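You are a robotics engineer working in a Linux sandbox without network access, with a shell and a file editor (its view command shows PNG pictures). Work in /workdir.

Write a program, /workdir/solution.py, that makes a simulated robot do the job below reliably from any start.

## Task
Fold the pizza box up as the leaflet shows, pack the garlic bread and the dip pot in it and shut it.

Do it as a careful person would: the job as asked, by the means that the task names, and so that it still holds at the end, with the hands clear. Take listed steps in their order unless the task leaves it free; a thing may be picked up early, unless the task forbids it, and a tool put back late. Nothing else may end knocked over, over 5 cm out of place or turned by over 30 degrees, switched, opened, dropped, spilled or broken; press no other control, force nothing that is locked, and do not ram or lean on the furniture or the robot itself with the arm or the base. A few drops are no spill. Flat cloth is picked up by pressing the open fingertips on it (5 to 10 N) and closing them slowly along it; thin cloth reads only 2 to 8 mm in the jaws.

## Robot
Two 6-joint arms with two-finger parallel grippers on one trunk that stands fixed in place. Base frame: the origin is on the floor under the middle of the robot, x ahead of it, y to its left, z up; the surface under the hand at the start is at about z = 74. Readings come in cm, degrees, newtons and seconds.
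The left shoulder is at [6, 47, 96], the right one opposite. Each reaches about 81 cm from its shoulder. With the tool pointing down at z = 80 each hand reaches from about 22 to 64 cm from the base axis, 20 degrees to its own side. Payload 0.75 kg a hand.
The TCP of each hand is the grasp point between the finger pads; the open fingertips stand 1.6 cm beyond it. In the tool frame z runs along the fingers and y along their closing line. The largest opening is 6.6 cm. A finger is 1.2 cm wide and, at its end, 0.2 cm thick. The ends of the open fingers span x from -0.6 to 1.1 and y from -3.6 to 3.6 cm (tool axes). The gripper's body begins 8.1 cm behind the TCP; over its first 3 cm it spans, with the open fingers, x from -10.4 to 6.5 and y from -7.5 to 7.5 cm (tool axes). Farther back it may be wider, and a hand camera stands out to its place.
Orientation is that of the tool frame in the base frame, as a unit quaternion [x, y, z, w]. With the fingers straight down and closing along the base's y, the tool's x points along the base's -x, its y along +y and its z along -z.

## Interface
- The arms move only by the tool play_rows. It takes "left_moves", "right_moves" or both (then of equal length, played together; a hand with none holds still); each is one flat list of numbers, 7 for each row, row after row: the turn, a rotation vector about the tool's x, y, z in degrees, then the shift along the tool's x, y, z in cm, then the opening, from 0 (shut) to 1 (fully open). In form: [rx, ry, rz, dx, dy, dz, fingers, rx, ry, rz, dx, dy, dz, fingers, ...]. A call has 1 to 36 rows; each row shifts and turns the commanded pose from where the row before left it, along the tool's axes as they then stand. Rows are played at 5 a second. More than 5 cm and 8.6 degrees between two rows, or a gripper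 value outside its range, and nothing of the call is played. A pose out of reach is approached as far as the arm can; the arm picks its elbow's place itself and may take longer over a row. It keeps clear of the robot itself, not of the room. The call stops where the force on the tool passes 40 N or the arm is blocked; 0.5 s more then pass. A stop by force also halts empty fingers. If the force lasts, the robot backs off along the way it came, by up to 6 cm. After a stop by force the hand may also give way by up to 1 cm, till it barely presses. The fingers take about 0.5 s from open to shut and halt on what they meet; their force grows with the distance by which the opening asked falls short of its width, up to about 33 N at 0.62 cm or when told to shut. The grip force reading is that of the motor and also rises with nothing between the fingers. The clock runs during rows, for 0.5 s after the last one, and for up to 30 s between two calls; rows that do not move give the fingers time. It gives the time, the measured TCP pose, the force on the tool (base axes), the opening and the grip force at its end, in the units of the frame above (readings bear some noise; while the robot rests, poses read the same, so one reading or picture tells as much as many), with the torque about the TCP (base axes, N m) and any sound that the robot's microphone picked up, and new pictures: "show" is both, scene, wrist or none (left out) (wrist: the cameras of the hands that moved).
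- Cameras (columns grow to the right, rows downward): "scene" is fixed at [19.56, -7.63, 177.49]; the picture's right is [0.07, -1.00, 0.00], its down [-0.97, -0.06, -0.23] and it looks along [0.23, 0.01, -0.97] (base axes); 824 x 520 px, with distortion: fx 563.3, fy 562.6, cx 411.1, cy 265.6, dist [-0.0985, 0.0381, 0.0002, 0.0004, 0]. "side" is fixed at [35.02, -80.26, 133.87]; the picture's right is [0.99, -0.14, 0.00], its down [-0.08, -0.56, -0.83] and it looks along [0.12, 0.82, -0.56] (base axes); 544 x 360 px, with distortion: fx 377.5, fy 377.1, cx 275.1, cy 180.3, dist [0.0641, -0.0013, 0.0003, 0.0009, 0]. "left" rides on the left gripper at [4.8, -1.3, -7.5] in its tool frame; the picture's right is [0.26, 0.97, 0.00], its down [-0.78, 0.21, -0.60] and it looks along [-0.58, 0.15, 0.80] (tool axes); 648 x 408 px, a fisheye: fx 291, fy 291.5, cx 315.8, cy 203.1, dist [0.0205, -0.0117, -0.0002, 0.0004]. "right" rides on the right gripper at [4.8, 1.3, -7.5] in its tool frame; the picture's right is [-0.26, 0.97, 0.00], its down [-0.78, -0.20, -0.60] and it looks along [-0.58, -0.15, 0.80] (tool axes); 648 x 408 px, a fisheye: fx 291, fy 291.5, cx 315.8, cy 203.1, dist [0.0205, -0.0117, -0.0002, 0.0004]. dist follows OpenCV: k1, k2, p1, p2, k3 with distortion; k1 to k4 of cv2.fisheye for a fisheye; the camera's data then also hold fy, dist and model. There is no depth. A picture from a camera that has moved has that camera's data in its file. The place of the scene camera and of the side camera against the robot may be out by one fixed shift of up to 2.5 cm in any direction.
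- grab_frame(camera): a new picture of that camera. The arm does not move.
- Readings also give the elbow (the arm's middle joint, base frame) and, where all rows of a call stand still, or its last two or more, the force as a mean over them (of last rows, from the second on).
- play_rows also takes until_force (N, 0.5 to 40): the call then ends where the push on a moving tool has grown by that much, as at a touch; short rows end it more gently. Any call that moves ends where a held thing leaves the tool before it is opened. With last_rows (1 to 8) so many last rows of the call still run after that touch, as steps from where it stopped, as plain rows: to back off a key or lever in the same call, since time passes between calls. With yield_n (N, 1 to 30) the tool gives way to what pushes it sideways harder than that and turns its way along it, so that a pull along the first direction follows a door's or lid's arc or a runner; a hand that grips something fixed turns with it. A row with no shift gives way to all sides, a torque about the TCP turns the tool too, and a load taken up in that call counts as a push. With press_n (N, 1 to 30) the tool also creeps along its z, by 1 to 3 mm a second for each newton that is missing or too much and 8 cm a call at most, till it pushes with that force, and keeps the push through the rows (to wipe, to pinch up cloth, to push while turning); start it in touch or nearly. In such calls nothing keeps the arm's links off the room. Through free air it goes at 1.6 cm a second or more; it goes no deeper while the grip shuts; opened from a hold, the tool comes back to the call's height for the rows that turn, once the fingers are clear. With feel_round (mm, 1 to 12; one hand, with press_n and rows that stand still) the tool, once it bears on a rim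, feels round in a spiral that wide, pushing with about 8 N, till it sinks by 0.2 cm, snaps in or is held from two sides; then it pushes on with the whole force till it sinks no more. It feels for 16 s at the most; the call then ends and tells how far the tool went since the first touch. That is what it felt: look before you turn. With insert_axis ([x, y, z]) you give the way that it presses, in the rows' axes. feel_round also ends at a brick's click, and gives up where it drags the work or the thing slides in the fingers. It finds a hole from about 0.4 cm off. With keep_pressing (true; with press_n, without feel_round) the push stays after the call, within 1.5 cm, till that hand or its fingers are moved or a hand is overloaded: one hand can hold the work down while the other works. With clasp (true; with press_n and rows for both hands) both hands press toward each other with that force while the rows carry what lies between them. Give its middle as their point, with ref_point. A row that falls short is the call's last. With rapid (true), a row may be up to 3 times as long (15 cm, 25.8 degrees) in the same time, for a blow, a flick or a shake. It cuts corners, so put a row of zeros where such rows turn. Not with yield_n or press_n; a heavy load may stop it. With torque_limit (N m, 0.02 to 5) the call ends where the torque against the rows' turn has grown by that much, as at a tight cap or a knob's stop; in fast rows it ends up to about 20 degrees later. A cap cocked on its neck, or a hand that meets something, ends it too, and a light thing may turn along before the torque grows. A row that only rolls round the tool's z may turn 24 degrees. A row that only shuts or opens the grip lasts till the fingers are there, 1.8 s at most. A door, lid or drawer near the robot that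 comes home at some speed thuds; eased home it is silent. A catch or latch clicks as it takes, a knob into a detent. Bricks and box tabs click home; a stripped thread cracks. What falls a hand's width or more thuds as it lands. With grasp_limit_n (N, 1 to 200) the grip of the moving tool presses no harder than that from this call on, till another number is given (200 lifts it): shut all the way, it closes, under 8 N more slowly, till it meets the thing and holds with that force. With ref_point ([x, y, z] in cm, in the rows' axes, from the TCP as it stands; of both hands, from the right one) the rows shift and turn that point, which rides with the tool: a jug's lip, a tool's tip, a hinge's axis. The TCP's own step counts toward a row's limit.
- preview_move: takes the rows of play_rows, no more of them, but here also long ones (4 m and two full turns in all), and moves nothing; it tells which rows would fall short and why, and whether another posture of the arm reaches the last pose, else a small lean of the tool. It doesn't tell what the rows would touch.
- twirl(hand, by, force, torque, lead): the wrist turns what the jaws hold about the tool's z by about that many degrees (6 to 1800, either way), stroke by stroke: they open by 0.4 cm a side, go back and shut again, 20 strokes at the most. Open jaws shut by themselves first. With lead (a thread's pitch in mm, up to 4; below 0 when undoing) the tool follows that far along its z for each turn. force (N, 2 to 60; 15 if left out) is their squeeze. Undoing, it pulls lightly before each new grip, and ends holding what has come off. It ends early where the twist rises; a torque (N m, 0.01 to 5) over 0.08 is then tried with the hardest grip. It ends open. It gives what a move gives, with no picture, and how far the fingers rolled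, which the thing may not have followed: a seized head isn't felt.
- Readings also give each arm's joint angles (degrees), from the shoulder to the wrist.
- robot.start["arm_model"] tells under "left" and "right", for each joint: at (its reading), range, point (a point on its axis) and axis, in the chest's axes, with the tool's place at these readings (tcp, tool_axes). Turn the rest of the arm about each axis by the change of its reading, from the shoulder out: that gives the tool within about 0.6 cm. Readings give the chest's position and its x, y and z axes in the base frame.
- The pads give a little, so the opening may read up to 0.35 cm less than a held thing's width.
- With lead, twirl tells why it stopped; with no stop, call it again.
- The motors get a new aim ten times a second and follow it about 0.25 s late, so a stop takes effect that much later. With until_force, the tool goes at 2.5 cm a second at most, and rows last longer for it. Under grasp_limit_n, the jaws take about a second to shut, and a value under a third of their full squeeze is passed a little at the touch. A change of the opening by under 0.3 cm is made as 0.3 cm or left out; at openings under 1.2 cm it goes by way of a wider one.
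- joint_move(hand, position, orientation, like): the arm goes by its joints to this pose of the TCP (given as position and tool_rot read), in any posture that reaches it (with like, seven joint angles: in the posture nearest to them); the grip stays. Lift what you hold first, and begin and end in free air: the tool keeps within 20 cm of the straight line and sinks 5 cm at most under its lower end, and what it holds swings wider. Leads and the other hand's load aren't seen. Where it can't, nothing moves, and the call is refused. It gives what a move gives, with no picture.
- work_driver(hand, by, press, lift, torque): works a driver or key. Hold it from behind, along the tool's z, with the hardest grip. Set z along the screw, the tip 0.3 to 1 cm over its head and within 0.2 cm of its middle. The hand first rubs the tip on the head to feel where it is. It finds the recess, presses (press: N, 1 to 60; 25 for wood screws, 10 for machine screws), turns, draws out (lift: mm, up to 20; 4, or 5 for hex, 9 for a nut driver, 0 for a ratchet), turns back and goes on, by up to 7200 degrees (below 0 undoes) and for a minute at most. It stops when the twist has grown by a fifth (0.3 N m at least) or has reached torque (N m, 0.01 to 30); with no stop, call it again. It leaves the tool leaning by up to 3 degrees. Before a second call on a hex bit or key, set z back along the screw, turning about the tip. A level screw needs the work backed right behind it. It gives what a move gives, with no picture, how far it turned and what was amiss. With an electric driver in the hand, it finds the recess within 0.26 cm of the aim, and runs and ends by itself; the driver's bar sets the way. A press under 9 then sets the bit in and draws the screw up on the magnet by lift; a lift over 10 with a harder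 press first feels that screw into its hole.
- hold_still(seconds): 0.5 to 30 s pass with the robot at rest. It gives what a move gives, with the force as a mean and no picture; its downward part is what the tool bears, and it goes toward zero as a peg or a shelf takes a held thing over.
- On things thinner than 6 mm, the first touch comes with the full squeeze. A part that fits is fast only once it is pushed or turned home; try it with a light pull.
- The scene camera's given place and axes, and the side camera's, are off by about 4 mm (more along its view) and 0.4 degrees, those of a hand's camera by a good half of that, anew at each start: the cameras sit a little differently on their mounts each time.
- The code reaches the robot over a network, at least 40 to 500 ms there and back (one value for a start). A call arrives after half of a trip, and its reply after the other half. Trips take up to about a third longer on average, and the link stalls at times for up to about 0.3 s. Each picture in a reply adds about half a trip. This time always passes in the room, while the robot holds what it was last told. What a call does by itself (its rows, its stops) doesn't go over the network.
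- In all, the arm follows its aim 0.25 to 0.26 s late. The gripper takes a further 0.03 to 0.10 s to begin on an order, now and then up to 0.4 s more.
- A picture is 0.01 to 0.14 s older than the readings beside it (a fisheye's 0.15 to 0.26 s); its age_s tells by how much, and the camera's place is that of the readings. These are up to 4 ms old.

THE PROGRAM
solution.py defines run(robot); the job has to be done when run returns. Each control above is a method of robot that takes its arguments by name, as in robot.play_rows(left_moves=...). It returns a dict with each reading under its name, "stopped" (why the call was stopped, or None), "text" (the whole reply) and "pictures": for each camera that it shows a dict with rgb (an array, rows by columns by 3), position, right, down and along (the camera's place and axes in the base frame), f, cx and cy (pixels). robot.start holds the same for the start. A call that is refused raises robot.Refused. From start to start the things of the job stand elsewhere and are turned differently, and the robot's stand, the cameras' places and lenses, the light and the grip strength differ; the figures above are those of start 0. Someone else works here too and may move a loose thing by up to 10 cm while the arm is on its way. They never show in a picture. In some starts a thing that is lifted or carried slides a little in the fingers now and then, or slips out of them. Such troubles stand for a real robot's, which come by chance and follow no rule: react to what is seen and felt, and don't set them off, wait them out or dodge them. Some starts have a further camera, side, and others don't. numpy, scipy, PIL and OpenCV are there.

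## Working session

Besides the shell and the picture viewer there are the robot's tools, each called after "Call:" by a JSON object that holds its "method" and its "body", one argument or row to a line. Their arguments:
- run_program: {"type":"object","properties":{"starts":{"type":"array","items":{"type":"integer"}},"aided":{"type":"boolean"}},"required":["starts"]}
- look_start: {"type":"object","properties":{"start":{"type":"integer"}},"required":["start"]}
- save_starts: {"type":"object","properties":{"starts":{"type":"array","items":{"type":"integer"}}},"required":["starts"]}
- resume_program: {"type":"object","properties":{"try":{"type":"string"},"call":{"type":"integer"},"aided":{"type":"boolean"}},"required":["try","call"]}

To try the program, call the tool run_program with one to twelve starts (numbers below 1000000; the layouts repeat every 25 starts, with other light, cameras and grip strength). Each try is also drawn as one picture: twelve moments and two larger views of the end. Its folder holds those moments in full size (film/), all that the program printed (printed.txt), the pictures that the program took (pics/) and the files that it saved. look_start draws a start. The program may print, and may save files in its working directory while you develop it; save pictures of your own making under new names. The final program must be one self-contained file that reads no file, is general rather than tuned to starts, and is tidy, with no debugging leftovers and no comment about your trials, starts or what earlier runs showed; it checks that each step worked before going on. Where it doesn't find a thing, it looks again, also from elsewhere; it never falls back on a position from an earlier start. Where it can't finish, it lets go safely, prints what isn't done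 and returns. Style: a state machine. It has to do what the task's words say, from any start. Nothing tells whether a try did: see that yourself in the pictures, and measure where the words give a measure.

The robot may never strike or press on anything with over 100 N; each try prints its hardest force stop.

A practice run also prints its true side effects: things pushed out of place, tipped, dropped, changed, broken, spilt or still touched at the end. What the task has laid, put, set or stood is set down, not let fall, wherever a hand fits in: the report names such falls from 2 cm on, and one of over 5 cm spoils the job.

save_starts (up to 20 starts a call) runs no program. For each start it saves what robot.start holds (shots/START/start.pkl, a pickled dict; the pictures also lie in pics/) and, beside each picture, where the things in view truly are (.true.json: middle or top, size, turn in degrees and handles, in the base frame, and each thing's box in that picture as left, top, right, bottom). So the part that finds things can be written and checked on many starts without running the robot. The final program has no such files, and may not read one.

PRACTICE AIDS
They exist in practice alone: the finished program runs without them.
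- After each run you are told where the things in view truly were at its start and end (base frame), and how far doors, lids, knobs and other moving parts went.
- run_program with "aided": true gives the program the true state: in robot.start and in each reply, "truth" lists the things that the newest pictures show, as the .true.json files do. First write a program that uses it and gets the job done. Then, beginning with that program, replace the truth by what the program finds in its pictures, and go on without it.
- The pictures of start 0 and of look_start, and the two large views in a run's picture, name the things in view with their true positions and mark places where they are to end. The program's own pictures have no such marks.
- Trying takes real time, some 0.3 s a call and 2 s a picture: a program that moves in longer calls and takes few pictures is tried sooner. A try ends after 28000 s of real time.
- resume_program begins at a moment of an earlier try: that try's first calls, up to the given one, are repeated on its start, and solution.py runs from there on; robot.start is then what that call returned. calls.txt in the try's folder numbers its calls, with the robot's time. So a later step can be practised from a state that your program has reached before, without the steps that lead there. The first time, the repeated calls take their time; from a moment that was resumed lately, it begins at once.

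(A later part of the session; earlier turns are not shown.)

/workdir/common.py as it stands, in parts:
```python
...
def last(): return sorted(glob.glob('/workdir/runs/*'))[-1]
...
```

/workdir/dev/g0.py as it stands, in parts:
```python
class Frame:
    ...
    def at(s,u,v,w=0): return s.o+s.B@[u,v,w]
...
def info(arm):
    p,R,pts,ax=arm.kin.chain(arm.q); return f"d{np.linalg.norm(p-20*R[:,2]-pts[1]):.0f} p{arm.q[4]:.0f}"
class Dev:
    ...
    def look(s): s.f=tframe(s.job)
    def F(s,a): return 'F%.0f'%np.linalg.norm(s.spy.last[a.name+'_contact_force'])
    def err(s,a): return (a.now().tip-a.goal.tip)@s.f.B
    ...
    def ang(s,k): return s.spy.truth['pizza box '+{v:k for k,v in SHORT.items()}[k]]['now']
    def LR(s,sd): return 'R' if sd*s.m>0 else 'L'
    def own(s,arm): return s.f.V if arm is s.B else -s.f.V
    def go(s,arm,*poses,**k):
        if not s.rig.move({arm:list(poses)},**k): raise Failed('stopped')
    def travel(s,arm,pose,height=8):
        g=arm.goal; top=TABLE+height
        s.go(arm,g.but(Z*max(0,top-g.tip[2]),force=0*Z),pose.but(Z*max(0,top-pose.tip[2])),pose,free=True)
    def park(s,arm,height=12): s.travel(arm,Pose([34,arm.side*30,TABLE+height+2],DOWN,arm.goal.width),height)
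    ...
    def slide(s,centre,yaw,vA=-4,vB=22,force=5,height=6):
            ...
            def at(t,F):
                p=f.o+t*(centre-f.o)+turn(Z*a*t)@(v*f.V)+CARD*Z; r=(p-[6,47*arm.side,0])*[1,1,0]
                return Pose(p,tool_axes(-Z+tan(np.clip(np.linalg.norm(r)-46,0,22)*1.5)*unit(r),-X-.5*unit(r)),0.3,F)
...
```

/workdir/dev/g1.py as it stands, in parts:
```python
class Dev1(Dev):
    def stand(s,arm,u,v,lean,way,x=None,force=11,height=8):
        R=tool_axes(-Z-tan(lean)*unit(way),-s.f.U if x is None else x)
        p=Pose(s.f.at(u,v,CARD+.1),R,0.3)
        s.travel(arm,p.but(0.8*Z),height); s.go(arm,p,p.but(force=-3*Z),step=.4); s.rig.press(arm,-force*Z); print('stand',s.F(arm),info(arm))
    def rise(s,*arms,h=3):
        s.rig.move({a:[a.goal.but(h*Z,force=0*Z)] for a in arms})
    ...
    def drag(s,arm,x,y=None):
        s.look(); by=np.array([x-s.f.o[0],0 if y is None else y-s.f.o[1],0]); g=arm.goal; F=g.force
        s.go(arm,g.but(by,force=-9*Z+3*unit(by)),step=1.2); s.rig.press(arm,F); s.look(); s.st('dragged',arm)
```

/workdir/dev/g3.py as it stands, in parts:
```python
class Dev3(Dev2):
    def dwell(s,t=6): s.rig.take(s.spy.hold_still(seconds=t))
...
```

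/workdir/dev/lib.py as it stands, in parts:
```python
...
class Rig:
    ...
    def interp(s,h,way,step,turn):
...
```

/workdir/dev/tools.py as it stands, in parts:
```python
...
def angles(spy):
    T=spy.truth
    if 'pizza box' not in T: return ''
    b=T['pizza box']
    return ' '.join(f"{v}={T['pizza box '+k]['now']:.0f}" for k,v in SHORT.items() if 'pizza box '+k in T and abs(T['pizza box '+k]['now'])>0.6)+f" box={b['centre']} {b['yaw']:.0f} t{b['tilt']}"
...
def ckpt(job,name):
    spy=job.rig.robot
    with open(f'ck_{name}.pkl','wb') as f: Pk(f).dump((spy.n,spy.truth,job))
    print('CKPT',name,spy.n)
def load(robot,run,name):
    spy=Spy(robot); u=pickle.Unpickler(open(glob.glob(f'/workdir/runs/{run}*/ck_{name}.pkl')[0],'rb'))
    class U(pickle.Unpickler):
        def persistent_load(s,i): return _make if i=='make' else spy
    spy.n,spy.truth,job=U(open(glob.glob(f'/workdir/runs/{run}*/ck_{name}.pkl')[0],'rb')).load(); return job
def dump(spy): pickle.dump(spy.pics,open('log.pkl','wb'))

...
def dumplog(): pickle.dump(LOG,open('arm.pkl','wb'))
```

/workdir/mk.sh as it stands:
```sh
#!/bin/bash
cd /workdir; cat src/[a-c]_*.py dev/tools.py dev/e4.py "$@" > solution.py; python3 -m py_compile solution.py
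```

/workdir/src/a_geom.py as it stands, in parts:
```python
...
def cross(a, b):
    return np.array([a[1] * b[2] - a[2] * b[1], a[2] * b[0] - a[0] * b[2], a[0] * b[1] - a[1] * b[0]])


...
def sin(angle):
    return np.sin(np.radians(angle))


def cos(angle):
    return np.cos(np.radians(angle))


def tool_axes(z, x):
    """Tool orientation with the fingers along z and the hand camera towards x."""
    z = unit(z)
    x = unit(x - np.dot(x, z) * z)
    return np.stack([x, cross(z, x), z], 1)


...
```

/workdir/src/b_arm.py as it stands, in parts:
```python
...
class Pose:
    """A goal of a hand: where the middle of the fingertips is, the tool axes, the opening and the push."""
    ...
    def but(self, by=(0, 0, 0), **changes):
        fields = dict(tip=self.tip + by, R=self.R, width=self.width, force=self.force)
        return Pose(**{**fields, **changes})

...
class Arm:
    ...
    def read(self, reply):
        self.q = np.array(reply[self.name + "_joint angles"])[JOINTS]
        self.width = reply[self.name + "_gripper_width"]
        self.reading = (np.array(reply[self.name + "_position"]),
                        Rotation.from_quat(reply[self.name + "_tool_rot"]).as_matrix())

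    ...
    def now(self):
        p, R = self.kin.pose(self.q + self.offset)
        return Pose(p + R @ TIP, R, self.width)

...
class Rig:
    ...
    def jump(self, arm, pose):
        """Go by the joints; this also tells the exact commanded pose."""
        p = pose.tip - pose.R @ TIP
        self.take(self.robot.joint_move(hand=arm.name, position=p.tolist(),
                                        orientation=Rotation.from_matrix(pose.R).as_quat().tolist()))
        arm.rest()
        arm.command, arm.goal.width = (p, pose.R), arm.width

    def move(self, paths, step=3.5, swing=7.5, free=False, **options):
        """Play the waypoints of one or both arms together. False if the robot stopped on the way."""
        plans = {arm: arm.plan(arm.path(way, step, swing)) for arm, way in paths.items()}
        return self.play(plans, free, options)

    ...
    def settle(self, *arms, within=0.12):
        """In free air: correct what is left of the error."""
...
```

```bash
cd /workdir
cat > dev/h0.py <<'EOF'
class Dev5(Dev4):
    def jaws(s,arm,h,N,ni,zi,phi,w,ask=None,F=0*Z,lean=0,xdir=None):
        c=cos(phi)*N+sin(phi)*Z; a=-sin(phi)*N+cos(phi)*Z; T=cross(Z,N); T=T*np.sign(T@(s.own(arm)-.3*s.f.U if xdir is None else xdir))
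        R=tool_axes(-a*cos(lean)-T*sin(lean),T)
        return Pose(h+ni*N+(zi+.22*max(0,sin(phi))+.52*abs(R[2,0]))*Z+c*w/2,R,w if ask is None else ask,F)
    def st(s,tag,a):
        t=angles(s.spy).split(' box='); print(tag,s.err(a),s.F(a),info(a),'w%.2f g%.0f'%(a.width,s.spy.last[a.name+'_gripper_force']),' '.join(w for w in t[0].split() if s.keys is None or w.split('=')[0] in s.keys),t[1])
    def stuck(s,L,ni,hh,phi):
        th=np.linspace(0,150,301); d=np.stack([L*cos(th)-ni,L*sin(th)-.15],1); w=np.sqrt(np.maximum((d*d).sum(1)-hh*hh,.01))
        return np.interp(phi,np.maximum.accumulate(np.degrees(np.arctan2(d[:,1],d[:,0])-np.arctan2(hh,w))),w)
    def first(s,arm,h,N,L,lean=0,ni=-1.0,G=10,P=15,top=48,phi0=-2.6,height=8):
        w=L-ni; J=lambda *a,**k:s.jaws(arm,h,N,*a,lean=lean,**k)
        s.travel(arm,J(ni+.7,1.2,-6,w),height)
        s.go(arm,J(ni+.7,.6,-6,w),J(ni+.7,.5,-6,w,F=-2*Z),J(ni+.2,.5,-6,w,F=-Z),J(ni-.3,.5,-6,w,F=-Z),step=.4); s.st('met',arm); ni0=ni-.3
        s.go(arm,J(ni0,.3,phi0,w,F=-5*Z),J(ni0,.3,phi0,w,F=-P*Z),J(ni0,.3,phi0,w,ask=w-.6,F=-P*Z),J(ni0,.3,phi0,w,ask=w-.6,F=-P*Z),grasp_limit_n=G); s.st('squeezed',arm)
        ws=[(p,s.stuck(L,ni,.1,p)) for p in np.r_[0,2,5,np.linspace(9,top,7)]]
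        s.go(arm,*[J(ni0,.3,p,x,ask=x-.6,F=-P*Z) for p,x in ws]); s.st('stroke1',arm)
        s.go(arm,*[J(ni0,.3,p,x,F=-4*Z) for p,x in ((top-10,5.6),(top-18,6.1),(top-26,6.6),(10,6.6))],J(ni0,.9,0,6.6)); s.st('free',arm)
    def second(s,arm,h,N,L,th0,lean=0,G=12,P=17,top=46,peak=152):
        J=lambda *a,**k:s.jaws(arm,h,N,*a,lean=lean,**k); ni=max(-2.7,L*cos(th0)+.2-6.2); hh=L*sin(th0)-.15; w=L*cos(th0)-ni+.1
        s.go(arm,J(ni,.9,0,6.6),free=True); s.go(arm,J(ni,.3,0,6.6),J(ni,.3,0,6.6,F=-6*Z),J(ni,.3,0,w,ask=w-.5,F=-P*Z),J(ni,.3,0,w,ask=w-.5,F=-P*Z),step=.4,grasp_limit_n=G); s.st('squeezed %.2f'%w,arm)
        ws=[(p,s.stuck(L,ni,hh,p)) for p in np.linspace(4,top,8)]
        s.go(arm,*[J(ni,.3,p,x,ask=max(.3,x-.5),F=-P*Z) for p,x in ws]); s.st('stroke2 %.2f'%ws[-1][1],arm)
        n=np.array([sin(peak),-cos(peak)]); end=(.15+n@[-ni,-.15])/(n@[cos(top),sin(top)])
        s.go(arm,*[J(ni,.3,top,x,ask=x-.3,F=-P*Z) for x in np.linspace(ws[-1][1],end,8)],grasp_limit_n=20); s.st('closed %.2f'%end,arm); s.dwell(); s.st('dwelt',arm)
        s.go(arm,*[J(ni,.3,p,x,F=-4*Z) for p,x in ((top,2.5),(top-8,3.5),(top-16,4.5),(top-24,5.5),(15,6.6))],J(ni,.9,0,6.6)); s.st('free',arm)
    def onehand(s,arm,hinge,N,L,key,lean=0):
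        for it in range(3):
            s.look(); s.first(arm,hinge(),N(),L,lean,height=8 if it==0 else 1)
            if s.ang(key)>10: break
        for it in range(2):
            s.look(); s.second(arm,hinge(),N(),L,s.ang(key),lean)
            if s.ang(key)>84: break
        s.rise(arm,h=8)
EOF
cat > dev/x18.py <<'EOF'
def run(robot):
    job=load(robot,'039','station'); d=Dev5(job); A,B=d.A,d.B; spy=d.spy; d.keys='Ls Rs Lfe Rfe Lbe Rbe Lw Rw fl'.split()
    try:
        print(d.f.o,d.f.V); d.park(B); d.stand(A,0,6,20,-d.f.V,force=10); d.drag(A,38.5,-9); d.rise(A,h=8); ckpt(job,'s')
        for sd in (-1,1):
            d.onehand(A,lambda:d.f.at(sd*9.17,-4),lambda:sd*d.f.U,4.87,d.LR(sd)+'s',lean=0 if sd<0 else 12)
        ckpt(job,'sides')
    except Failed as e: print('FAILED',e)
    dumplog(); dump(spy)
EOF
./mk.sh dev/g[0-4].py dev/h0.py dev/x18.py
```

```text
(no output)
```

Call:
{"method": "resume_program", "body": {
  "try": "039_start1",
  "call": 25,
  "aided": true
}}

```text
start 1: the program ran to its end; ended at 54 s after 11 calls; force stops 0; side effects: pizza box is still touched; picture: runs/059_start1/film.png
truly, at the start (base frame, cm): pizza box middle [38.6, -1.4, 74.1], turned 7.0 degrees; garlic bread middle [56.6, 39.3, 75.2], turned 115.0 degrees; pizza box inside top [38.5, -1.2, 74.3], turned 7.0 degrees; dip pot middle [41.4, -38.5, 75.1], turned 73.0 degrees; pizza box back wall middle [37.0, 10.6, 74.1], turned to -0.0 degrees (shut 90.0, open 0.0); pizza box left back ear middle [25.5, 9.0, 74.1], turned to 0.0 degrees (shut 90.0, open 0.0); pizza box lid middle [35.5, 22.1, 74.1], turned to 0.0 degrees (shut 90.0, open 0.0); pizza box left lid wing middle [24.9, 21.1, 74.1], turned to 0.0 degrees (shut 90.0,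 open 0.0); pizza box right back ear middle [48.5, 12.1, 74.1], turned to 0.0 degrees (shut 90.0, open 0.0); pizza box left side middle [27.0, -2.9, 74.1], turned to 0.0 degrees (shut 90.0, open 0.0); pizza box left front ear middle [28.7, -15.1, 74.1], turned to -0.0 degrees (shut 90.0, open 0.0); pizza box right lid wing middle [46.0, 23.8, 74.1], turned to 0.0 degrees (shut 90.0, open 0.0); pizza box front wall middle [40.1, -13.4, 74.1], turned to -0.0 degrees (shut 90.0, open 0.0); pizza box wall top middle [40.5, -16.2, 74.1], turned to -0.0 degrees (shut 90.0, open 0.0); pizza box inner wall middle [40.9, -18.9, 74.1], turned to 0.0 degrees (shut 90.0, open 0.0); pizza box right side middle [50.1, 0.1, 74.1], turned to 0.0 degrees (shut 90.0, open 0.0)
truly, at the end (base frame, cm): pizza box middle [38.2, -9.2, 74.2], turned -18.0 degrees; garlic bread middle [56.6, 39.3, 75.2], turned 115.0 degrees; pizza box inside top [38.3, -9.0, 74.3], turned -18.0 degrees; dip pot middle [41.4, -38.5, 75.1], turned 73.0 degrees; pizza box left side middle [27.3, -5.6, 75.0], turned to 20.1 degrees (shut 90.0, open 0.0); pizza box left front ear middle [23.6, -17.2, 75.0], turned to 0.0 degrees (shut 90.0, open 0.0); pizza box front wall middle [34.5, -20.7, 74.2], turned to 0.0 degrees (shut 90.0, open 0.0); pizza box wall top middle [33.6, -23.3, 74.2], turned to -0.0 degrees (shut 90.0, open 0.0); pizza box left back ear middle [31.1, 5.9, 75.0], turned to 0.0 degrees (shut 90.0, open 0.0); pizza box inner wall middle [32.8, -25.9, 74.2], turned to -0.0 degrees (shut 90.0, open 0.0); pizza box back wall middle [42.0, 2.4, 74.2], turned to 0.0 degrees (shut 90.0, open 0.0); pizza box left lid wing middle [35.6, 17.0, 74.2], turned to 0.1 degrees (shut 90.0, open 0.0);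 pizza box right side middle [49.3, -12.8, 74.2], turned to 0.1 degrees (shut 90.0, open 0.0); pizza box right front ear middle [45.5, -24.4, 74.2], turned to -0.0 degrees (shut 90.0, open 0.0); pizza box lid flap middle [49.1, 24.0, 74.2], turned to 0.0 degrees (shut 90.0, open 0.0); pizza box lid middle [45.6, 13.4, 74.2], turned to -0.1 degrees (shut 90.0, open 0.0)
truly, parts that move: pizza box back wall turns from 90 (shut) to 0 (open) degrees: -0 at the start, -0 to -0 on the way, 0 at the end; pizza box left back ear turns from 90 (shut) to 0 (open) degrees: 0 at the start, 0 to 0 on the way, 0 at the end; pizza box lid turns from 90 (shut) to 0 (open) degrees: 0 at the start, -0.1 to 0 on the way, -0.1 at the end; pizza box left lid wing turns from 90 (shut) to 0 (open) degrees: 0 at the start, 0 to 0.1 on the way, 0.1 at the end; pizza box right back ear turns from 90 (shut) to 0 (open) degrees: 0 at the start, 0 to 0 on the way, 0 at the end; pizza box left side turns from 90 (shut) to 0 (open) degrees: 0 at the start, 0 to 20.1 on the way, 20.1 at the end; pizza box left front ear turns from 90 (shut) to 0 (open) degrees: -0 at the start, -0 to -0 on the way, 0 at the end; pizza box right lid wing turns from 90 (shut) to 0 (open) degrees: 0 at the start, 0 to 0 on the way, 0 at the end
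[39.55 -8.09 74.  ] [0.31 0.95 0.  ]
stand F21 d50 p37
dragged [-0.12 -0.06 -0.09] F19 d49 p34 w0.24 g0  [38.5, -8.7, 74.1] -18 t0
CKPT s 32
met [-0.74 -0.15  0.21] F25 d43 p44 w5.96 g3  [38.2, -9.1, 74.1] -18 t0
squeezed [-0.52 -0.13  0.08] F31 d43 p45 w5.52 g6  [38.2, -9.1, 74.1] -18 t0
   TEXT 36 stopped in row 10 (right hand): the held thing left the tool; the commanded pose is now the measured one
stopped: stopped in row 10 (right hand): the held thing left the tool; the commanded pose is now the measured one
FAILED stopped
```

```bash
cd /workdir; python3 - <<'EOF'
s=open('dev/h0.py').read()
a=s.index("    def first("); b=s.index("    def second(")
s=s[:a]+'''    def first(s,arm,h,N,L,lean=0,G=16,P=15,top=44,phi0=-3,height=8):
        J=lambda *a,**k:s.jaws(arm,h,N,*a,lean=lean,**k); ni=L+.55-6.6
        s.travel(arm,J(ni,1.1,phi0,6.6),height); s.rig.settle(arm)
        s.go(arm,J(ni,.3,phi0,6.6),J(ni,.3,phi0,6.6,F=-4*Z),*[J(ni,.3,phi0,6.6,ask=x,F=-10*Z) for x in (6.6,6,5.4,4.8,4.8)],step=.4,grasp_limit_n=G); s.st('squeezed',arm)
        w=arm.width+.15; ni=L-w; h=h+N*((arm.now().tip-J(ni,.3,phi0,w).tip)@N)
        ws=[(p,s.stuck(L,ni,.1,p)) for p in np.r_[-2,0,2,5,np.linspace(9,top,7)]]
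        if not s.rig.move({arm:[J(ni,.3,p,x,ask=x-1,F=-P*Z) for p,x in ws]}): s.rig.move({arm:[arm.goal.but(6*Z,width=6.6)]}); s.rig.jump(arm,J(ni,5,0,6.6)); s.st('lost',arm); return
        s.st('stroke1 %.2f'%ws[-1][1],arm)
        s.go(arm,*[J(ni,.3,p,x,F=-4*Z) for p,x in ((top-10,5.8),(top-18,6.3),(top-26,6.6),(10,6.6))],J(ni,.9,0,6.6)); s.st('free',arm)
'''+s[b:]
open('dev/h0.py','w').write(s)
s=open('dev/x18.py').read()
s=s.replace("d.stand(A,0,6,20,-d.f.V,force=10); d.drag(A,38.5,-9); d.rise(A,h=8)","d.slide([38.5,-9],0,vA=-6,vB=24,force=6); d.rise(A,B,h=8); d.park(B)")
open('dev/x18.py','w').write(s)
EOF
./mk.sh dev/g[0-4].py dev/h0.py dev/x18.py
```

```text
(no output)
```

Call:
{"method": "resume_program", "body": {
  "try": "039_start1",
  "call": 25,
  "aided": true
}}

```text
start 1: the program ran to its end; ended at 79 s after 20 calls; force stops 1, the hardest at 40 N; side effects: pizza box is still touched; pizza box left side is still touched; picture: runs/060_start1/film.png
truly, at the start (base frame, cm): pizza box middle [38.6, -1.4, 74.1], turned 7.0 degrees; garlic bread middle [56.6, 39.3, 75.2], turned 115.0 degrees; pizza box inside top [38.5, -1.2, 74.3], turned 7.0 degrees; dip pot middle [41.4, -38.5, 75.1], turned 73.0 degrees; pizza box back wall middle [37.0, 10.6, 74.1], turned to -0.0 degrees (shut 90.0, open 0.0); pizza box left back ear middle [25.5, 9.0, 74.1], turned to 0.0 degrees (shut 90.0, open 0.0); pizza box lid middle [35.5, 22.1, 74.1], turned to 0.0 degrees (shut 90.0, open 0.0); pizza box left lid wing middle [24.9, 21.1, 74.1], turned to 0.0 degrees (shut 90.0, open 0.0); pizza box right back ear middle [48.5, 12.1, 74.1], turned to 0.0 degrees (shut 90.0, open 0.0); pizza box left side middle [27.0, -2.9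, 74.1], turned to 0.0 degrees (shut 90.0, open 0.0); pizza box left front ear middle [28.7, -15.1, 74.1], turned to -0.0 degrees (shut 90.0, open 0.0); pizza box right lid wing middle [46.0, 23.8, 74.1], turned to 0.0 degrees (shut 90.0, open 0.0); pizza box front wall middle [40.1, -13.4, 74.1], turned to -0.0 degrees (shut 90.0, open 0.0); pizza box wall top middle [40.5, -16.2, 74.1], turned to -0.0 degrees (shut 90.0, open 0.0); pizza box inner wall middle [40.9, -18.9, 74.1], turned to 0.0 degrees (shut 90.0, open 0.0); pizza box right side middle [50.1, 0.1, 74.1], turned to 0.0 degrees (shut 90.0, open 0.0)
truly, at the end (base frame, cm): pizza box middle [40.1, -8.4, 74.1], turned -7.0 degrees; garlic bread middle [56.6, 39.3, 75.2], turned 115.0 degrees; pizza box inside top [40.2, -8.3, 74.3], turned -7.0 degrees; dip pot middle [41.4, -38.5, 75.1], turned 73.0 degrees; pizza box left side middle [29.0, -7.0, 75.4], turned to 31.2 degrees (shut 90.0, open 0.0); pizza box left front ear middle [27.5, -19.2, 75.4], turned to 0.0 degrees (shut 90.0, open 0.0); pizza box front wall middle [38.6, -20.5, 74.2], turned to 0.1 degrees (shut 90.0, open 0.0); pizza box wall top middle [38.3, -23.2, 74.2], turned to -0.0 degrees (shut 90.0, open 0.0); pizza box inner wall middle [37.9, -26.0, 74.2], turned to -0.0 degrees (shut 90.0, open 0.0); pizza box left back ear middle [30.5, 4.9, 75.4], turned to 0.0 degrees (shut 90.0, open 0.0); pizza box back wall middle [41.6, 3.6, 74.1], turned to 0.0 degrees (shut 90.0, open 0.0); pizza box lid flap middle [44.5, 26.2, 74.2], turned to 0.0 degrees (shut 90.0, open 0.0); pizza box right side middle [51.7, -9.9, 74.2], turned to 0.1 degrees (shut 90.0, open 0.0); pizza box left lid wing middle [32.6, 16.8, 74.2], turned to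 0.1 degrees (shut 90.0, open 0.0); pizza box right front ear middle [50.1, -22.0, 74.2], turned to 0.0 degrees (shut 90.0, open 0.0); pizza box lid middle [43.1, 15.1, 74.1], turned to -0.0 degrees (shut 90.0, open 0.0)
truly, parts that move: pizza box back wall turns from 90 (shut) to 0 (open) degrees: -0 at the start, -0 to -0 on the way, 0 at the end; pizza box left back ear turns from 90 (shut) to 0 (open) degrees: 0 at the start, 0 to 0 on the way, 0 at the end; pizza box lid turns from 90 (shut) to 0 (open) degrees: 0 at the start, 0 to 0 on the way, -0 at the end; pizza box left lid wing turns from 90 (shut) to 0 (open) degrees: 0 at the start, 0 to 0.1 on the way, 0.1 at the end; pizza box right back ear turns from 90 (shut) to 0 (open) degrees: 0 at the start, 0 to 0 on the way, 0 at the end; pizza box left side turns from 90 (shut) to 0 (open) degrees: 0 at the start, 0 to 81.1 on the way, 31.2 at the end; pizza box left front ear turns from 90 (shut) to 0 (open) degrees: -0 at the start, -0 to -0 on the way, 0 at the end; pizza box right lid wing turns from 90 (shut) to 0 (open) degrees: 0 at the start, 0 to 0 on the way, 0 at the end
[39.55 -8.09 74.  ] [0.31 0.95 0.  ]
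CKPT s 30
squeezed [-0.46  0.01  0.15] F27 d42 p43 w5.28 g10  [38.7, -8.4, 74.2] -9 t0
stroke1 5.13 [ 0.03 -0.07 -0.4 ] F24 d50 p83 w4.00 g0 Ls=4 [38.8, -8.4, 74.2] -9 t0
free [-0.08 -0.1  -0.33] F18 d42 p45 w6.60 g0 Ls=4 [39.0, -8.4, 74.2] -9 t0
squeezed [-0.49  0.16  0.07] F20 d42 p43 w5.20 g8 Ls=4 [38.7, -8.4, 74.2] -9 t0
stroke1 5.08 [-0.32  0.13 -0.12] F28 d50 p84 w4.52 g8 Ls=52 [38.7, -8.4, 74.1] -9 t0
free [0.07 0.04 0.07] F18 d42 p45 w6.60 g0 Ls=22 [39.2, -8.5, 74.2] -9 t0
squeezed 6.10 [ 0.17 -0.06  0.04] F32 d43 p45 w5.96 g9 Ls=22 [39.2, -8.4, 74.1] -9 t0
stroke2 4.87 [-0.17 -0.07 -0.08] F35 d52 p88 w4.56 g7 Ls=81 [39.2, -8.4, 74.1] -9 t0
   TEXT 45 stops so far: 1, the hardest at 40 N
   TEXT 45 stopped in row 8 (right hand): the force on the tool passed its limit at 40 N (the readings are from after the stop); the commanded pose is now the measured one
stopped: stopped in row 8 (right hand): the force on the tool passed its limit at 40 N (the readings are from after the stop); the commanded pose is now the measured one
FAILED stopped
```

```bash
cd /workdir; python3 - <<'EOF'
s=open('dev/h0.py').read()
a=s.index("    def second(")
s=s[:a]+'''    def second(s,arm,h,N,L,th0,lean=0,G=16,P=12,top=46,peak=152):
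        J=lambda *a,**k:s.jaws(arm,h,N,*a,lean=lean,**k); ni=max(-2.9,L*cos(th0)+.2-6.2); hh=L*sin(th0)-.15; w=L*cos(th0)-ni+.1
        s.go(arm,J(ni,.9,0,6.6),free=True); s.go(arm,J(ni,.3,0,6.6),J(ni,.3,0,6.6,F=-6*Z),J(ni,.3,0,w,ask=w-.7,F=-P*Z),J(ni,.3,0,w,ask=w-.7,F=-P*Z),step=.4,grasp_limit_n=G); s.st('squeezed %.2f'%w,arm)
        ws=[(p,s.stuck(L,ni,hh,p)) for p in np.linspace(4,top,8)]
        s.go(arm,*[J(ni,.3,p,x,ask=max(.3,x-.9),F=-P*Z) for p,x in ws]); s.st('stroke2 %.2f'%ws[-1][1],arm)
        n=np.array([sin(peak),-cos(peak)]); end=(.15+n@[-ni,-.15])/(n@[cos(top),sin(top)])
        if th0>36:
          for i in range(5):
            w=arm.width; x=max(end,w-1.0)
            s.go(arm,J(ni,.3,top,(w+x)/2,ask=x-.3,F=-P*Z),J(ni,.3,top,x,ask=x-.3,F=-P*Z),grasp_limit_n=28); s.st('closed %.2f'%end,arm)
            if x==end or arm.width>w-.2: break
        s.dwell(6 if th0>36 else 3); s.st('dwelt',arm); w=arm.width
        s.go(arm,*[J(ni,.3,p,x,F=-3*Z) for p,x in zip((top,top-6,top-14,top-22,15),np.linspace(w+.8,6.6,5))],J(ni,.9,0,6.6)); s.st('free',arm)
    def onehand(s,arm,hinge,N,L,key,lean=0):
        for it in range(4):
            s.look(); s.first(arm,hinge(),N(),L,lean,height=8 if it==0 else 1,phi0=-4,P=13)
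            if s.ang(key)>12: break
        for it in range(3):
            s.look(); s.second(arm,hinge(),N(),L,s.ang(key),lean)
            if s.ang(key)>84: break
        s.rise(arm,h=8)
'''
open('dev/h0.py','w').write(s)
EOF
cat > dev/x18.py <<'EOF'
def run(robot):
    job=load(robot,'060','s'); d=Dev5(job); A,B=d.A,d.B; spy=d.spy; d.keys='Ls Rs Lfe Rfe Lbe Rbe Lw Rw fl'.split()
    try:
        for sd in (-1,1):
            d.onehand(A,lambda:d.f.at(sd*9.17,-4),lambda:sd*d.f.U,4.87,d.LR(sd)+'s',lean=0 if sd<0 else 12)
        ckpt(job,'sides')
    except Failed as e: print('FAILED',e)
    dumplog(); dump(spy)
EOF
./mk.sh dev/g[0-4].py dev/h0.py dev/x18.py
```

```text
(no output)
```

Call:
{"method": "resume_program", "body": {
  "try": "060_start1",
  "call": 30,
  "aided": true
}}

```text
start 1: the program ran to its end; ended at 197 s after 78 calls; force stops 0; side effects: none; picture: runs/061_start1/film.png
truly, at the start (base frame, cm): pizza box middle [38.6, -1.4, 74.1], turned 7.0 degrees; garlic bread middle [56.6, 39.3, 75.2], turned 115.0 degrees; pizza box inside top [38.5, -1.2, 74.3], turned 7.0 degrees; dip pot middle [41.4, -38.5, 75.1], turned 73.0 degrees; pizza box back wall middle [37.0, 10.6, 74.1], turned to -0.0 degrees (shut 90.0, open 0.0); pizza box left back ear middle [25.5, 9.0, 74.1], turned to 0.0 degrees (shut 90.0, open 0.0); pizza box lid middle [35.5, 22.1, 74.1], turned to 0.0 degrees (shut 90.0, open 0.0); pizza box left lid wing middle [24.9, 21.1, 74.1], turned to 0.0 degrees (shut 90.0, open 0.0); pizza box right back ear middle [48.5, 12.1, 74.1], turned to 0.0 degrees (shut 90.0, open 0.0); pizza box left side middle [27.0, -2.9, 74.1], turned to 0.0 degrees (shut 90.0, open 0.0); pizza box left front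 ear middle [28.7, -15.1, 74.1], turned to -0.0 degrees (shut 90.0, open 0.0); pizza box right lid wing middle [46.0, 23.8, 74.1], turned to 0.0 degrees (shut 90.0, open 0.0); pizza box front wall middle [40.1, -13.4, 74.1], turned to -0.0 degrees (shut 90.0, open 0.0); pizza box wall top middle [40.5, -16.2, 74.1], turned to -0.0 degrees (shut 90.0, open 0.0); pizza box inner wall middle [40.9, -18.9, 74.1], turned to 0.0 degrees (shut 90.0, open 0.0); pizza box right side middle [50.1, 0.1, 74.1], turned to 0.0 degrees (shut 90.0, open 0.0)
truly, at the end (base frame, cm): pizza box middle [40.6, -9.5, 74.2], turned -6.0 degrees; garlic bread middle [56.6, 39.3, 75.2], turned 115.0 degrees; pizza box inside top [40.6, -9.3, 74.3], turned -6.0 degrees; dip pot middle [41.4, -38.5, 75.1], turned 73.0 degrees; pizza box right side middle [52.1, -10.6, 74.2], turned to 0.1 degrees (shut 90.0, open 0.0); pizza box right front ear middle [50.9, -22.8, 74.2], turned to 0.6 degrees (shut 90.0, open 0.0); pizza box front wall middle [39.4, -21.5, 74.2], turned to 0.0 degrees (shut 90.0, open 0.0); pizza box wall top middle [39.1, -24.3, 74.2], turned to -0.0 degrees (shut 90.0, open 0.0); pizza box lid flap middle [44.0, 25.2, 74.2], turned to 0.0 degrees (shut 90.0, open 0.0); pizza box right back ear middle [53.3, 1.4, 74.2], turned to 0.2 degrees (shut 90.0, open 0.0); pizza box inner wall middle [38.8, -27.0, 74.2], turned to -0.0 degrees (shut 90.0, open 0.0); pizza box left lid wing middle [32.4, 15.5, 74.2], turned to 0.1 degrees (shut 90.0, open 0.0); pizza box back wall middle [41.8, 2.6, 74.1], turned to -0.0 degrees (shut 90.0, open 0.0); leaflet middle [73.7, -5.4, 87.3], turned -82.0 degrees; pizza box lid middle [42.9, 14.2, 74.1], turned to 0.0 degrees (shut 90.0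, open 0.0); pizza box left side middle [29.0, -8.3, 74.2], turned to 0.2 degrees (shut 90.0, open 0.0)
truly, parts that move: pizza box back wall turns from 90 (shut) to 0 (open) degrees: -0 at the start, -0 to -0 on the way, -0 at the end; pizza box left back ear turns from 90 (shut) to 0 (open) degrees: 0 at the start, 0 to 0.2 on the way, 0.2 at the end; pizza box lid turns from 90 (shut) to 0 (open) degrees: 0 at the start, 0 to 0 on the way, 0 at the end; pizza box left lid wing turns from 90 (shut) to 0 (open) degrees: 0 at the start, 0 to 0.1 on the way, 0.1 at the end; pizza box right back ear turns from 90 (shut) to 0 (open) degrees: 0 at the start, 0 to 0.2 on the way, 0.2 at the end; pizza box left side turns from 90 (shut) to 0 (open) degrees: 0 at the start, 0 to 0.9 on the way, 0.2 at the end; pizza box left front ear turns from 90 (shut) to 0 (open) degrees: -0 at the start, -0 to 1.2 on the way, 0.8 at the end; pizza box right lid wing turns from 90 (shut) to 0 (open) degrees: 0 at the start, 0 to 0 on the way, 0 at the end
90 w4.40 g0 Ls=1 Lfe=1 [40.7, -8.5, 74.1] -7 t0
dwelt [-0.04  0.   -0.38] F18 d53 p91 w4.40 g0 Ls=1 Lfe=1 [40.7, -8.5, 74.1] -7 t0
free [0.09 0.19 0.22] F19 d43 p46 w6.40 g0 Ls=1 Lfe=1 [41.2, -8.4, 74.2] -6 t0
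squeezed 6.10 [-0.04  0.2   0.06] F18 d43 p45 w5.84 g9 Ls=1 Lfe=1 [41.2, -8.4, 74.1] -6 t0
stroke2 5.47 [-0.21  0.08 -0.32] F21 d53 p92 w4.64 g0 Lfe=1 [41.4, -8.4, 74.1] -6 t0
dwelt [-0.24  0.09 -0.29] F19 d53 p92 w4.60 g0 Lfe=1 [41.4, -8.4, 74.1] -6 t0
free [-0.    0.31  0.25] F18 d43 p46 w6.40 g0 Lfe=1 [41.8, -8.4, 74.2] -6 t0
squeezed [0.42 0.09 0.1 ] F17 d56 p63 w5.04 g5 Lfe=1 [42.0, -8.4, 74.2] -5 t0
stroke1 4.98 [-0.2   0.11 -0.41] F15 d44 p24 w3.84 g0 Lfe=1 [41.9, -8.5, 74.2] -5 t0
free [-0.05 -0.24 -0.2 ] F26 d56 p60 w6.60 g0 Lfe=1 [41.6, -8.6, 74.2] -6 t0
squeezed [ 0.27  0.02 -0.  ] F16 d56 p62 w5.04 g6 Lfe=1 [41.7, -8.6, 74.2] -6 t0
stroke1 4.98 [-0.14 -0.09 -0.52] F19 d44 p24 w3.88 g0 Lfe=1 [41.6, -8.6, 74.2] -6 t0
free [-0.07 -0.14 -0.18] F26 d55 p59 w6.60 g0 Lfe=1 [41.3, -8.6, 74.2] -6 t0
squeezed [ 0.5  -0.01  0.1 ] F23 d55 p61 w5.00 g5 Lfe=1 [41.5, -8.7, 74.2] -6 t0
stroke1 4.95 [-0.15 -0.04 -0.4 ] F19 d44 p24 w3.92 g0 Lfe=1 [41.4, -8.8, 74.2] -6 t0
free [-0.04 -0.22 -0.09] F25 d55 p59 w6.60 g0 Lfe=1 [41.1, -8.8, 74.2] -7 t0
squeezed [0.35 0.02 0.04] F21 d55 p60 w5.00 g5 Lfe=1 [41.2, -8.9, 74.2] -6 t0
stroke1 4.95 [-0.05 -0.05 -0.41] F17 d43 p24 w3.92 g0 Lfe=1 [41.0, -9.0, 74.2] -7 t0
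free [ 0.04 -0.13 -0.05] F25 d55 p57 w6.60 g0 Lfe=1 [40.9, -9.0, 74.2] -7 t0
squeezed 6.10 [-0.15  0.08 -0.05] F17 d53 p54 w5.48 g1 Lfe=1 [41.1, -9.0, 74.1] -7 t0
stroke2 5.49 [-0.31  0.08 -0.46] F17 d42 p27 w4.48 g0 Lfe=1 [41.1, -9.1, 74.1] -7 t0
dwelt [-0.33  0.08 -0.41] F16 d42 p27 w4.40 g0 Lfe=1 [41.1, -9.1, 74.1] -7 t0
free [-0.11 -0.17 -0.04] F23 d53 p55 w6.56 g0 Lfe=1 [40.8, -9.2, 74.2] -6 t0
squeezed 6.10 [ 0.04 -0.17  0.01] F22 d53 p54 w5.40 g1 Lfe=1 [40.8, -9.2, 74.1] -6 t0
stroke2 5.49 [-0.13 -0.12 -0.42] F17 d42 p26 w4.48 g0 Lfe=1 [40.8, -9.3, 74.1] -6 t0
dwelt [-0.18 -0.12 -0.43] F16 d42 p27 w4.44 g0 Lfe=1 [40.8, -9.3, 74.1] -6 t0
free [-0.08 -0.08 -0.05] F23 d53 p55 w6.44 g0 Lfe=1 [40.7, -9.4, 74.2] -6 t0
squeezed 6.10 [ 0.02 -0.21 -0.06] F25 d53 p54 w5.36 g0 Lfe=1 [40.8, -9.4, 74.1] -6 t0
stroke2 5.49 [-0.26 -0.2  -0.48] F16 d42 p26 w4.40 g0 Lfe=1 [40.7, -9.5, 74.1] -6 t0
dwelt [-0.23 -0.21 -0.46] F17 d42 p26 w4.32 g0 Lfe=1 [40.7, -9.5, 74.1] -6 t0
free [-0.05 -0.12  0.13] F24 d53 p55 w6.56 g0 Lfe=1 [40.6, -9.5, 74.2] -6 t0
CKPT sides 108
```

```bash
cd /workdir; head -22 runs/061_start1/printed.txt
```

```text
squeezed [-0.73  0.22  0.22] F24 d42 p42 w4.92 g2  [39.0, -8.4, 74.2] -9 t0
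stroke1 4.90 [-0.19 -0.03 -0.39] F20 d50 p83 w3.84 g0  [38.9, -8.5, 74.2] -9 t0
free [0.   0.07 0.04] F16 d42 p44 w6.56 g0  [39.4, -8.5, 74.2] -8 t0
squeezed [-0.71 -0.02  0.18] F30 d42 p43 w4.96 g4  [39.4, -8.5, 74.2] -8 t0
stroke1 4.92 [-0.03 -0.09 -0.36] F21 d50 p84 w3.92 g0 Lfe=1 [39.3, -8.5, 74.2] -8 t0
free [0.1  0.14 0.07] F17 d42 p45 w6.60 g0 Lfe=1 [39.7, -8.4, 74.1] -8 t0
squeezed [-0.74  0.27  0.18] F22 d42 p42 w4.92 g2 Lfe=1 [39.7, -8.4, 74.1] -8 t0
stroke1 4.90 [-0.18  0.03 -0.34] F21 d51 p84 w3.84 g0 Lfe=1 [39.6, -8.5, 74.1] -8 t0
free [-0.01  0.24  0.14] F18 d42 p45 w6.60 g0 Lfe=1 [40.2, -8.5, 74.2] -7 t0
squeezed [-0.51  0.16  0.18] F24 d42 p42 w4.96 g3 Lfe=1 [40.2, -8.5, 74.2] -7 t0
stroke1 4.92 [-0.26  0.01 -0.36] F21 d51 p86 w3.92 g0 Lfe=1 [40.0, -8.6, 74.2] -8 t0
free [-0.13  0.2   0.07] F17 d42 p45 w6.60 g0 Lfe=1 [40.4, -8.5, 74.2] -7 t0
squeezed 6.10 [-0.06  0.01  0.07] F23 d43 p46 w5.60 g4 Lfe=1 [40.4, -8.5, 74.1] -7 t0
stroke2 5.49 [ 0.01 -0.07 -0.38] F21 d53 p90 w4.52 g0 Lfe=1 [40.4, -8.5, 74.1] -7 t0
dwelt [ 0.05 -0.04 -0.29] F16 d53 p90 w4.52 g0 Lfe=1 [40.4, -8.5, 74.1] -7 t0
free [0.04 0.29 0.22] F18 d43 p46 w6.44 g0 Lfe=1 [40.7, -8.4, 74.2] -7 t0
squeezed 6.10 [-0.1   0.13  0.07] F24 d43 p45 w5.44 g2 Lfe=1 [40.8, -8.4, 74.2] -7 t0
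stroke2 5.49 [-0.08 -0.03 -0.41] F21 d53 p90 w4.40 g0 Ls=1 Lfe=1 [40.7, -8.5, 74.1] -7 t0
dwelt [-0.04  0.   -0.38] F18 d53 p91 w4.40 g0 Ls=1 Lfe=1 [40.7, -8.5, 74.1] -7 t0
free [0.09 0.19 0.22] F19 d43 p46 w6.40 g0 Ls=1 Lfe=1 [41.2, -8.4, 74.2] -6 t0
squeezed 6.10 [-0.04  0.2   0.06] F18 d43 p45 w5.84 g9 Ls=1 Lfe=1 [41.2, -8.4, 74.1] -6 t0
stroke2 5.47 [-0.21  0.08 -0.32] F21 d53 p92 w4.64 g0 Lfe=1 [41.4, -8.4, 74.1] -6 t0
```

```bash
cd /workdir; cat > dev/h1.py <<'EOF'
class Dev6(Dev5):
    def first(s,arm,h,N,L,lean=0,G=18,P=13,top=44,height=8):
        J=lambda *a,**k:s.jaws(arm,h,N,*a,lean=lean,**k)
        O=lambda n,z,phi,w,F=0*Z:J(n-w*cos(phi),z-w*sin(phi),phi,w,F=F)
        s.travel(arm,O(L+.7,.7,-6,6.6),height); s.rig.settle(arm)
        s.go(arm,O(L+.7,0,-6,6.6),O(L+.6,0,-6,6.6,-Z-2*N),O(L-.5,0,-6,6.6,-Z-3*N),O(L-.5,0,-6,6.6,-Z-3*N),step=.4); s.st('met',arm)
        e=arm.now().tip-arm.goal.tip; h=h+N*(e@N-.5); dz=np.clip(e[2],-.3,.3)
        way=[O(L,dz,-5.5,6.6,-6*Z),O(L,dz,-5.5,6.6,-P*Z)]
        for k in range(1,6): way+=[O(L,dz+max(0,k-2)*.12,-5.5+1.2*k-x,6.6-.32*k,-P*Z-N) for x in (.6,0)]
        s.go(arm,*way,grasp_limit_n=G); s.st('squeezed',arm)
        w=arm.width+.15; ni=L-w; h=h+N*((arm.now().tip-J(ni,.3,.5,w).tip)@N)
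        ws=[(p,s.stuck(L,ni,.1,p)) for p in np.r_[3,np.linspace(8,top,7)]]
        if not s.rig.move({arm:[J(ni,.3,p,x,ask=x-1,F=-P*Z) for p,x in ws]}): s.rig.move({arm:[arm.goal.but(6*Z,width=6.6)]}); s.rig.jump(arm,J(ni,5,0,6.6)); s.st('lost',arm); return
        s.st('stroke1 %.2f'%ws[-1][1],arm)
        s.go(arm,*[J(ni,.3,p,x,F=-4*Z) for p,x in ((top-10,5.8),(top-18,6.3),(top-26,6.6),(10,6.6))],J(ni,.9,0,6.6)); s.st('free',arm)
    def onehand(s,arm,hinge,N,L,key,lean=0):
        for it in range(3):
            s.look(); s.first(arm,hinge(),N(),L,lean,height=8 if it==0 else 1)
            if s.ang(key)>12: break
        else: s.rise(arm,h=8); return
        for it in range(3):
            s.look(); s.second(arm,hinge(),N(),L,s.ang(key),lean)
            if s.ang(key)>84: break
        s.rise(arm,h=8)
EOF
sed -i 's/Dev5/Dev6/' dev/x18.py; ./mk.sh dev/g[0-4].py dev/h[01].py dev/x18.py
```

```text
(no output)
```

Call:
{"method": "resume_program", "body": {
  "try": "060_start1",
  "call": 30,
  "aided": true
}}

```text
start 1: the program ran to its end; ended at 100 s after 27 calls; force stops 0; side effects: pizza box is still touched; pizza box left side is still touched; picture: runs/062_start1/film.png
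truly, at the start (base frame, cm): pizza box middle [38.6, -1.4, 74.1], turned 7.0 degrees; garlic bread middle [56.6, 39.3, 75.2], turned 115.0 degrees; pizza box inside top [38.5, -1.2, 74.3], turned 7.0 degrees; dip pot middle [41.4, -38.5, 75.1], turned 73.0 degrees; pizza box back wall middle [37.0, 10.6, 74.1], turned to -0.0 degrees (shut 90.0, open 0.0); pizza box left back ear middle [25.5, 9.0, 74.1], turned to 0.0 degrees (shut 90.0, open 0.0); pizza box lid middle [35.5, 22.1, 74.1], turned to 0.0 degrees (shut 90.0, open 0.0); pizza box left lid wing middle [24.9, 21.1, 74.1], turned to 0.0 degrees (shut 90.0, open 0.0); pizza box right back ear middle [48.5, 12.1, 74.1], turned to 0.0 degrees (shut 90.0, open 0.0); pizza box left side middle [27.0, -2.9, 74.1], turned to 0.0 degrees (shut 90.0, open 0.0); pizza box left front ear middle [28.7, -15.1, 74.1], turned to -0.0 degrees (shut 90.0, open 0.0); pizza box right lid wing middle [46.0, 23.8, 74.1], turned to 0.0 degrees (shut 90.0, open 0.0); pizza box front wall middle [40.1, -13.4, 74.1], turned to -0.0 degrees (shut 90.0, open 0.0); pizza box wall top middle [40.5, -16.2, 74.1], turned to -0.0 degrees (shut 90.0, open 0.0); pizza box inner wall middle [40.9, -18.9, 74.1], turned to 0.0 degrees (shut 90.0, open 0.0); pizza box right side middle [50.1, 0.1, 74.1], turned to 0.0 degrees (shut 90.0, open 0.0)
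truly, at the end (base frame, cm): pizza box middle [43.7, -8.2, 74.1], turned -7.0 degrees; garlic bread middle [56.6, 39.3, 75.2], turned 115.0 degrees; pizza box inside top [43.7, -8.0, 74.3], turned -7.0 degrees; dip pot middle [41.4, -38.5, 75.1], turned 73.0 degrees; pizza box left side middle [34.3, -7.1, 76.6], turned to 83.3 degrees (shut 90.0, open 0.0); pizza box left front ear middle [32.8, -19.2, 76.6], turned to -1.1 degrees (shut 90.0, open 0.0); pizza box front wall middle [42.2, -20.3, 74.2], turned to 0.1 degrees (shut 90.0, open 0.0); pizza box wall top middle [41.9, -23.0, 74.2], turned to -0.1 degrees (shut 90.0, open 0.0); pizza box left back ear middle [35.7, 4.9, 76.6], turned to -1.1 degrees (shut 90.0, open 0.0); pizza box inner wall middle [41.5, -25.7, 74.2], turned to -0.0 degrees (shut 90.0, open 0.0); pizza box back wall middle [45.1, 3.8, 74.2], turned to 0.0 degrees (shut 90.0, open 0.0); pizza box right side middle [55.2, -9.6, 74.2], turned to 0.0 degrees (shut 90.0, open 0.0); pizza box left lid wing middle [36.0, 17.0, 74.2], turned to 0.6 degrees (shut 90.0, open 0.0); pizza box lid flap middle [47.9, 26.4, 74.2], turned to 0.0 degrees (shut 90.0, open 0.0); pizza box right front ear middle [53.7, -21.8, 74.2], turned to 0.0 degrees (shut 90.0, open 0.0); pizza box lid middle [46.6, 15.3, 74.2], turned to -0.0 degrees (shut 90.0, open 0.0)
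truly, parts that move: pizza box back wall turns from 90 (shut) to 0 (open) degrees: -0 at the start, -0 to -0 on the way, 0 at the end; pizza box left back ear turns from 90 (shut) to 0 (open) degrees: 0 at the start, -2.9 to 0 on the way, -1.1 at the end; pizza box lid turns from 90 (shut) to 0 (open) degrees: 0 at the start, -0.1 to 0 on the way, -0 at the end; pizza box left lid wing turns from 90 (shut) to 0 (open) degrees: 0 at the start, 0 to 0.6 on the way, 0.6 at the end; pizza box right back ear turns from 90 (shut) to 0 (open) degrees: 0 at the start, 0 to 0 on the way, 0 at the end; pizza box left side turns from 90 (shut) to 0 (open) degrees: 0 at the start, 0 to 135.9 on the way, 83.3 at the end; pizza box left front ear turns from 90 (shut) to 0 (open) degrees: -0 at the start, -2.9 to -0 on the way, -1.1 at the end; pizza box right lid wing turns from 90 (shut) to 0 (open) degrees: 0 at the start, 0 to 0 on the way, 0 at the end
met [-0.1   0.04  0.09] F20 d42 p42 w6.60 g0  [39.4, -8.4, 74.2] -8 t0
squeezed [ 0.29 -0.02 -0.01] F26 d43 p45 w5.16 g3 Ls=2 [39.6, -8.5, 74.1] -8 t0
stroke1 5.06 [-0.01 -0.13 -0.39] F24 d51 p85 w3.96 g0 Ls=2 [39.7, -8.5, 74.2] -8 t0
free [-0.01  0.08 -0.11] F18 d43 p45 w6.48 g0 Ls=2 [40.0, -8.4, 74.2] -8 t0
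met [-0.01 -0.25  0.09] F18 d42 p42 w6.56 g2 Ls=2 [40.5, -8.3, 74.2] -7 t0
squeezed [ 0.31 -0.2  -0.01] F24 d43 p45 w5.36 g6 Ls=6 [40.6, -8.3, 74.1] -7 t0
stroke1 5.18 [-0.29 -0.22 -0.19] F31 d52 p88 w4.56 g12 Ls=50 [40.8, -8.3, 74.1] -7 t0
free [-0.04  0.11 -0.  ] F19 d43 p46 w6.56 g0 Ls=21 [41.3, -8.1, 74.2] -6 t0
squeezed 6.10 [0.05 0.01 0.06] F24 d44 p46 w5.72 g6 Ls=22 [41.3, -8.1, 74.1] -6 t0
stroke2 4.91 [-0.58 -0.01 -0.27] F29 d54 p93 w4.16 g4 Ls=70 [41.9, -8.0, 74.1] -6 t0
dwelt [-0.55  0.   -0.27] F26 d54 p93 w4.16 g4 Ls=70 [41.9, -8.0, 74.1] -6 t0
free [-0.14  0.11  0.07] F19 d44 p47 w6.36 g0 Ls=37 [42.8, -8.2, 74.2] -6 t0
squeezed 6.10 [0.14 0.18 0.07] F22 d45 p48 w5.56 g4 Ls=40 [42.7, -8.2, 74.1] -6 t0
stroke2 3.36 [-0.32  0.14 -0.31] F26 d56 p97 w2.40 g0 Ls=116 [42.8, -8.2, 74.1] -6 t0
closed 1.06 [-0.64  0.05 -0.13] F29 d57 p100 w1.04 g0 Ls=130 [43.0, -8.1, 74.1] -6 t0
closed 1.06 [-0.58  0.07 -0.06] F37 d57 p100 w0.84 g4 Ls=135 Lfe=-2 Lbe=-2 [43.1, -8.1, 74.1] -6 t0
dwelt [-0.49  0.04 -0.17] F27 d57 p100 w0.80 g4 Ls=136 Lfe=-3 Lbe=-3 [43.1, -8.0, 74.1] -6 t0
free [-0.09  0.12  0.1 ] F19 d45 p49 w6.60 g0 Ls=80 Lfe=-1 Lbe=-1 [44.1, -8.1, 74.2] -7 t0
squeezed 3.88 [-0.1  -0.    0.04] F26 d47 p51 w3.16 g0 Ls=83 Lfe=-1 Lbe=-1 [43.7, -8.2, 74.1] -7 t0
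FAILED the right hand does not reach [ 37.6 -11.7  74.5]
```

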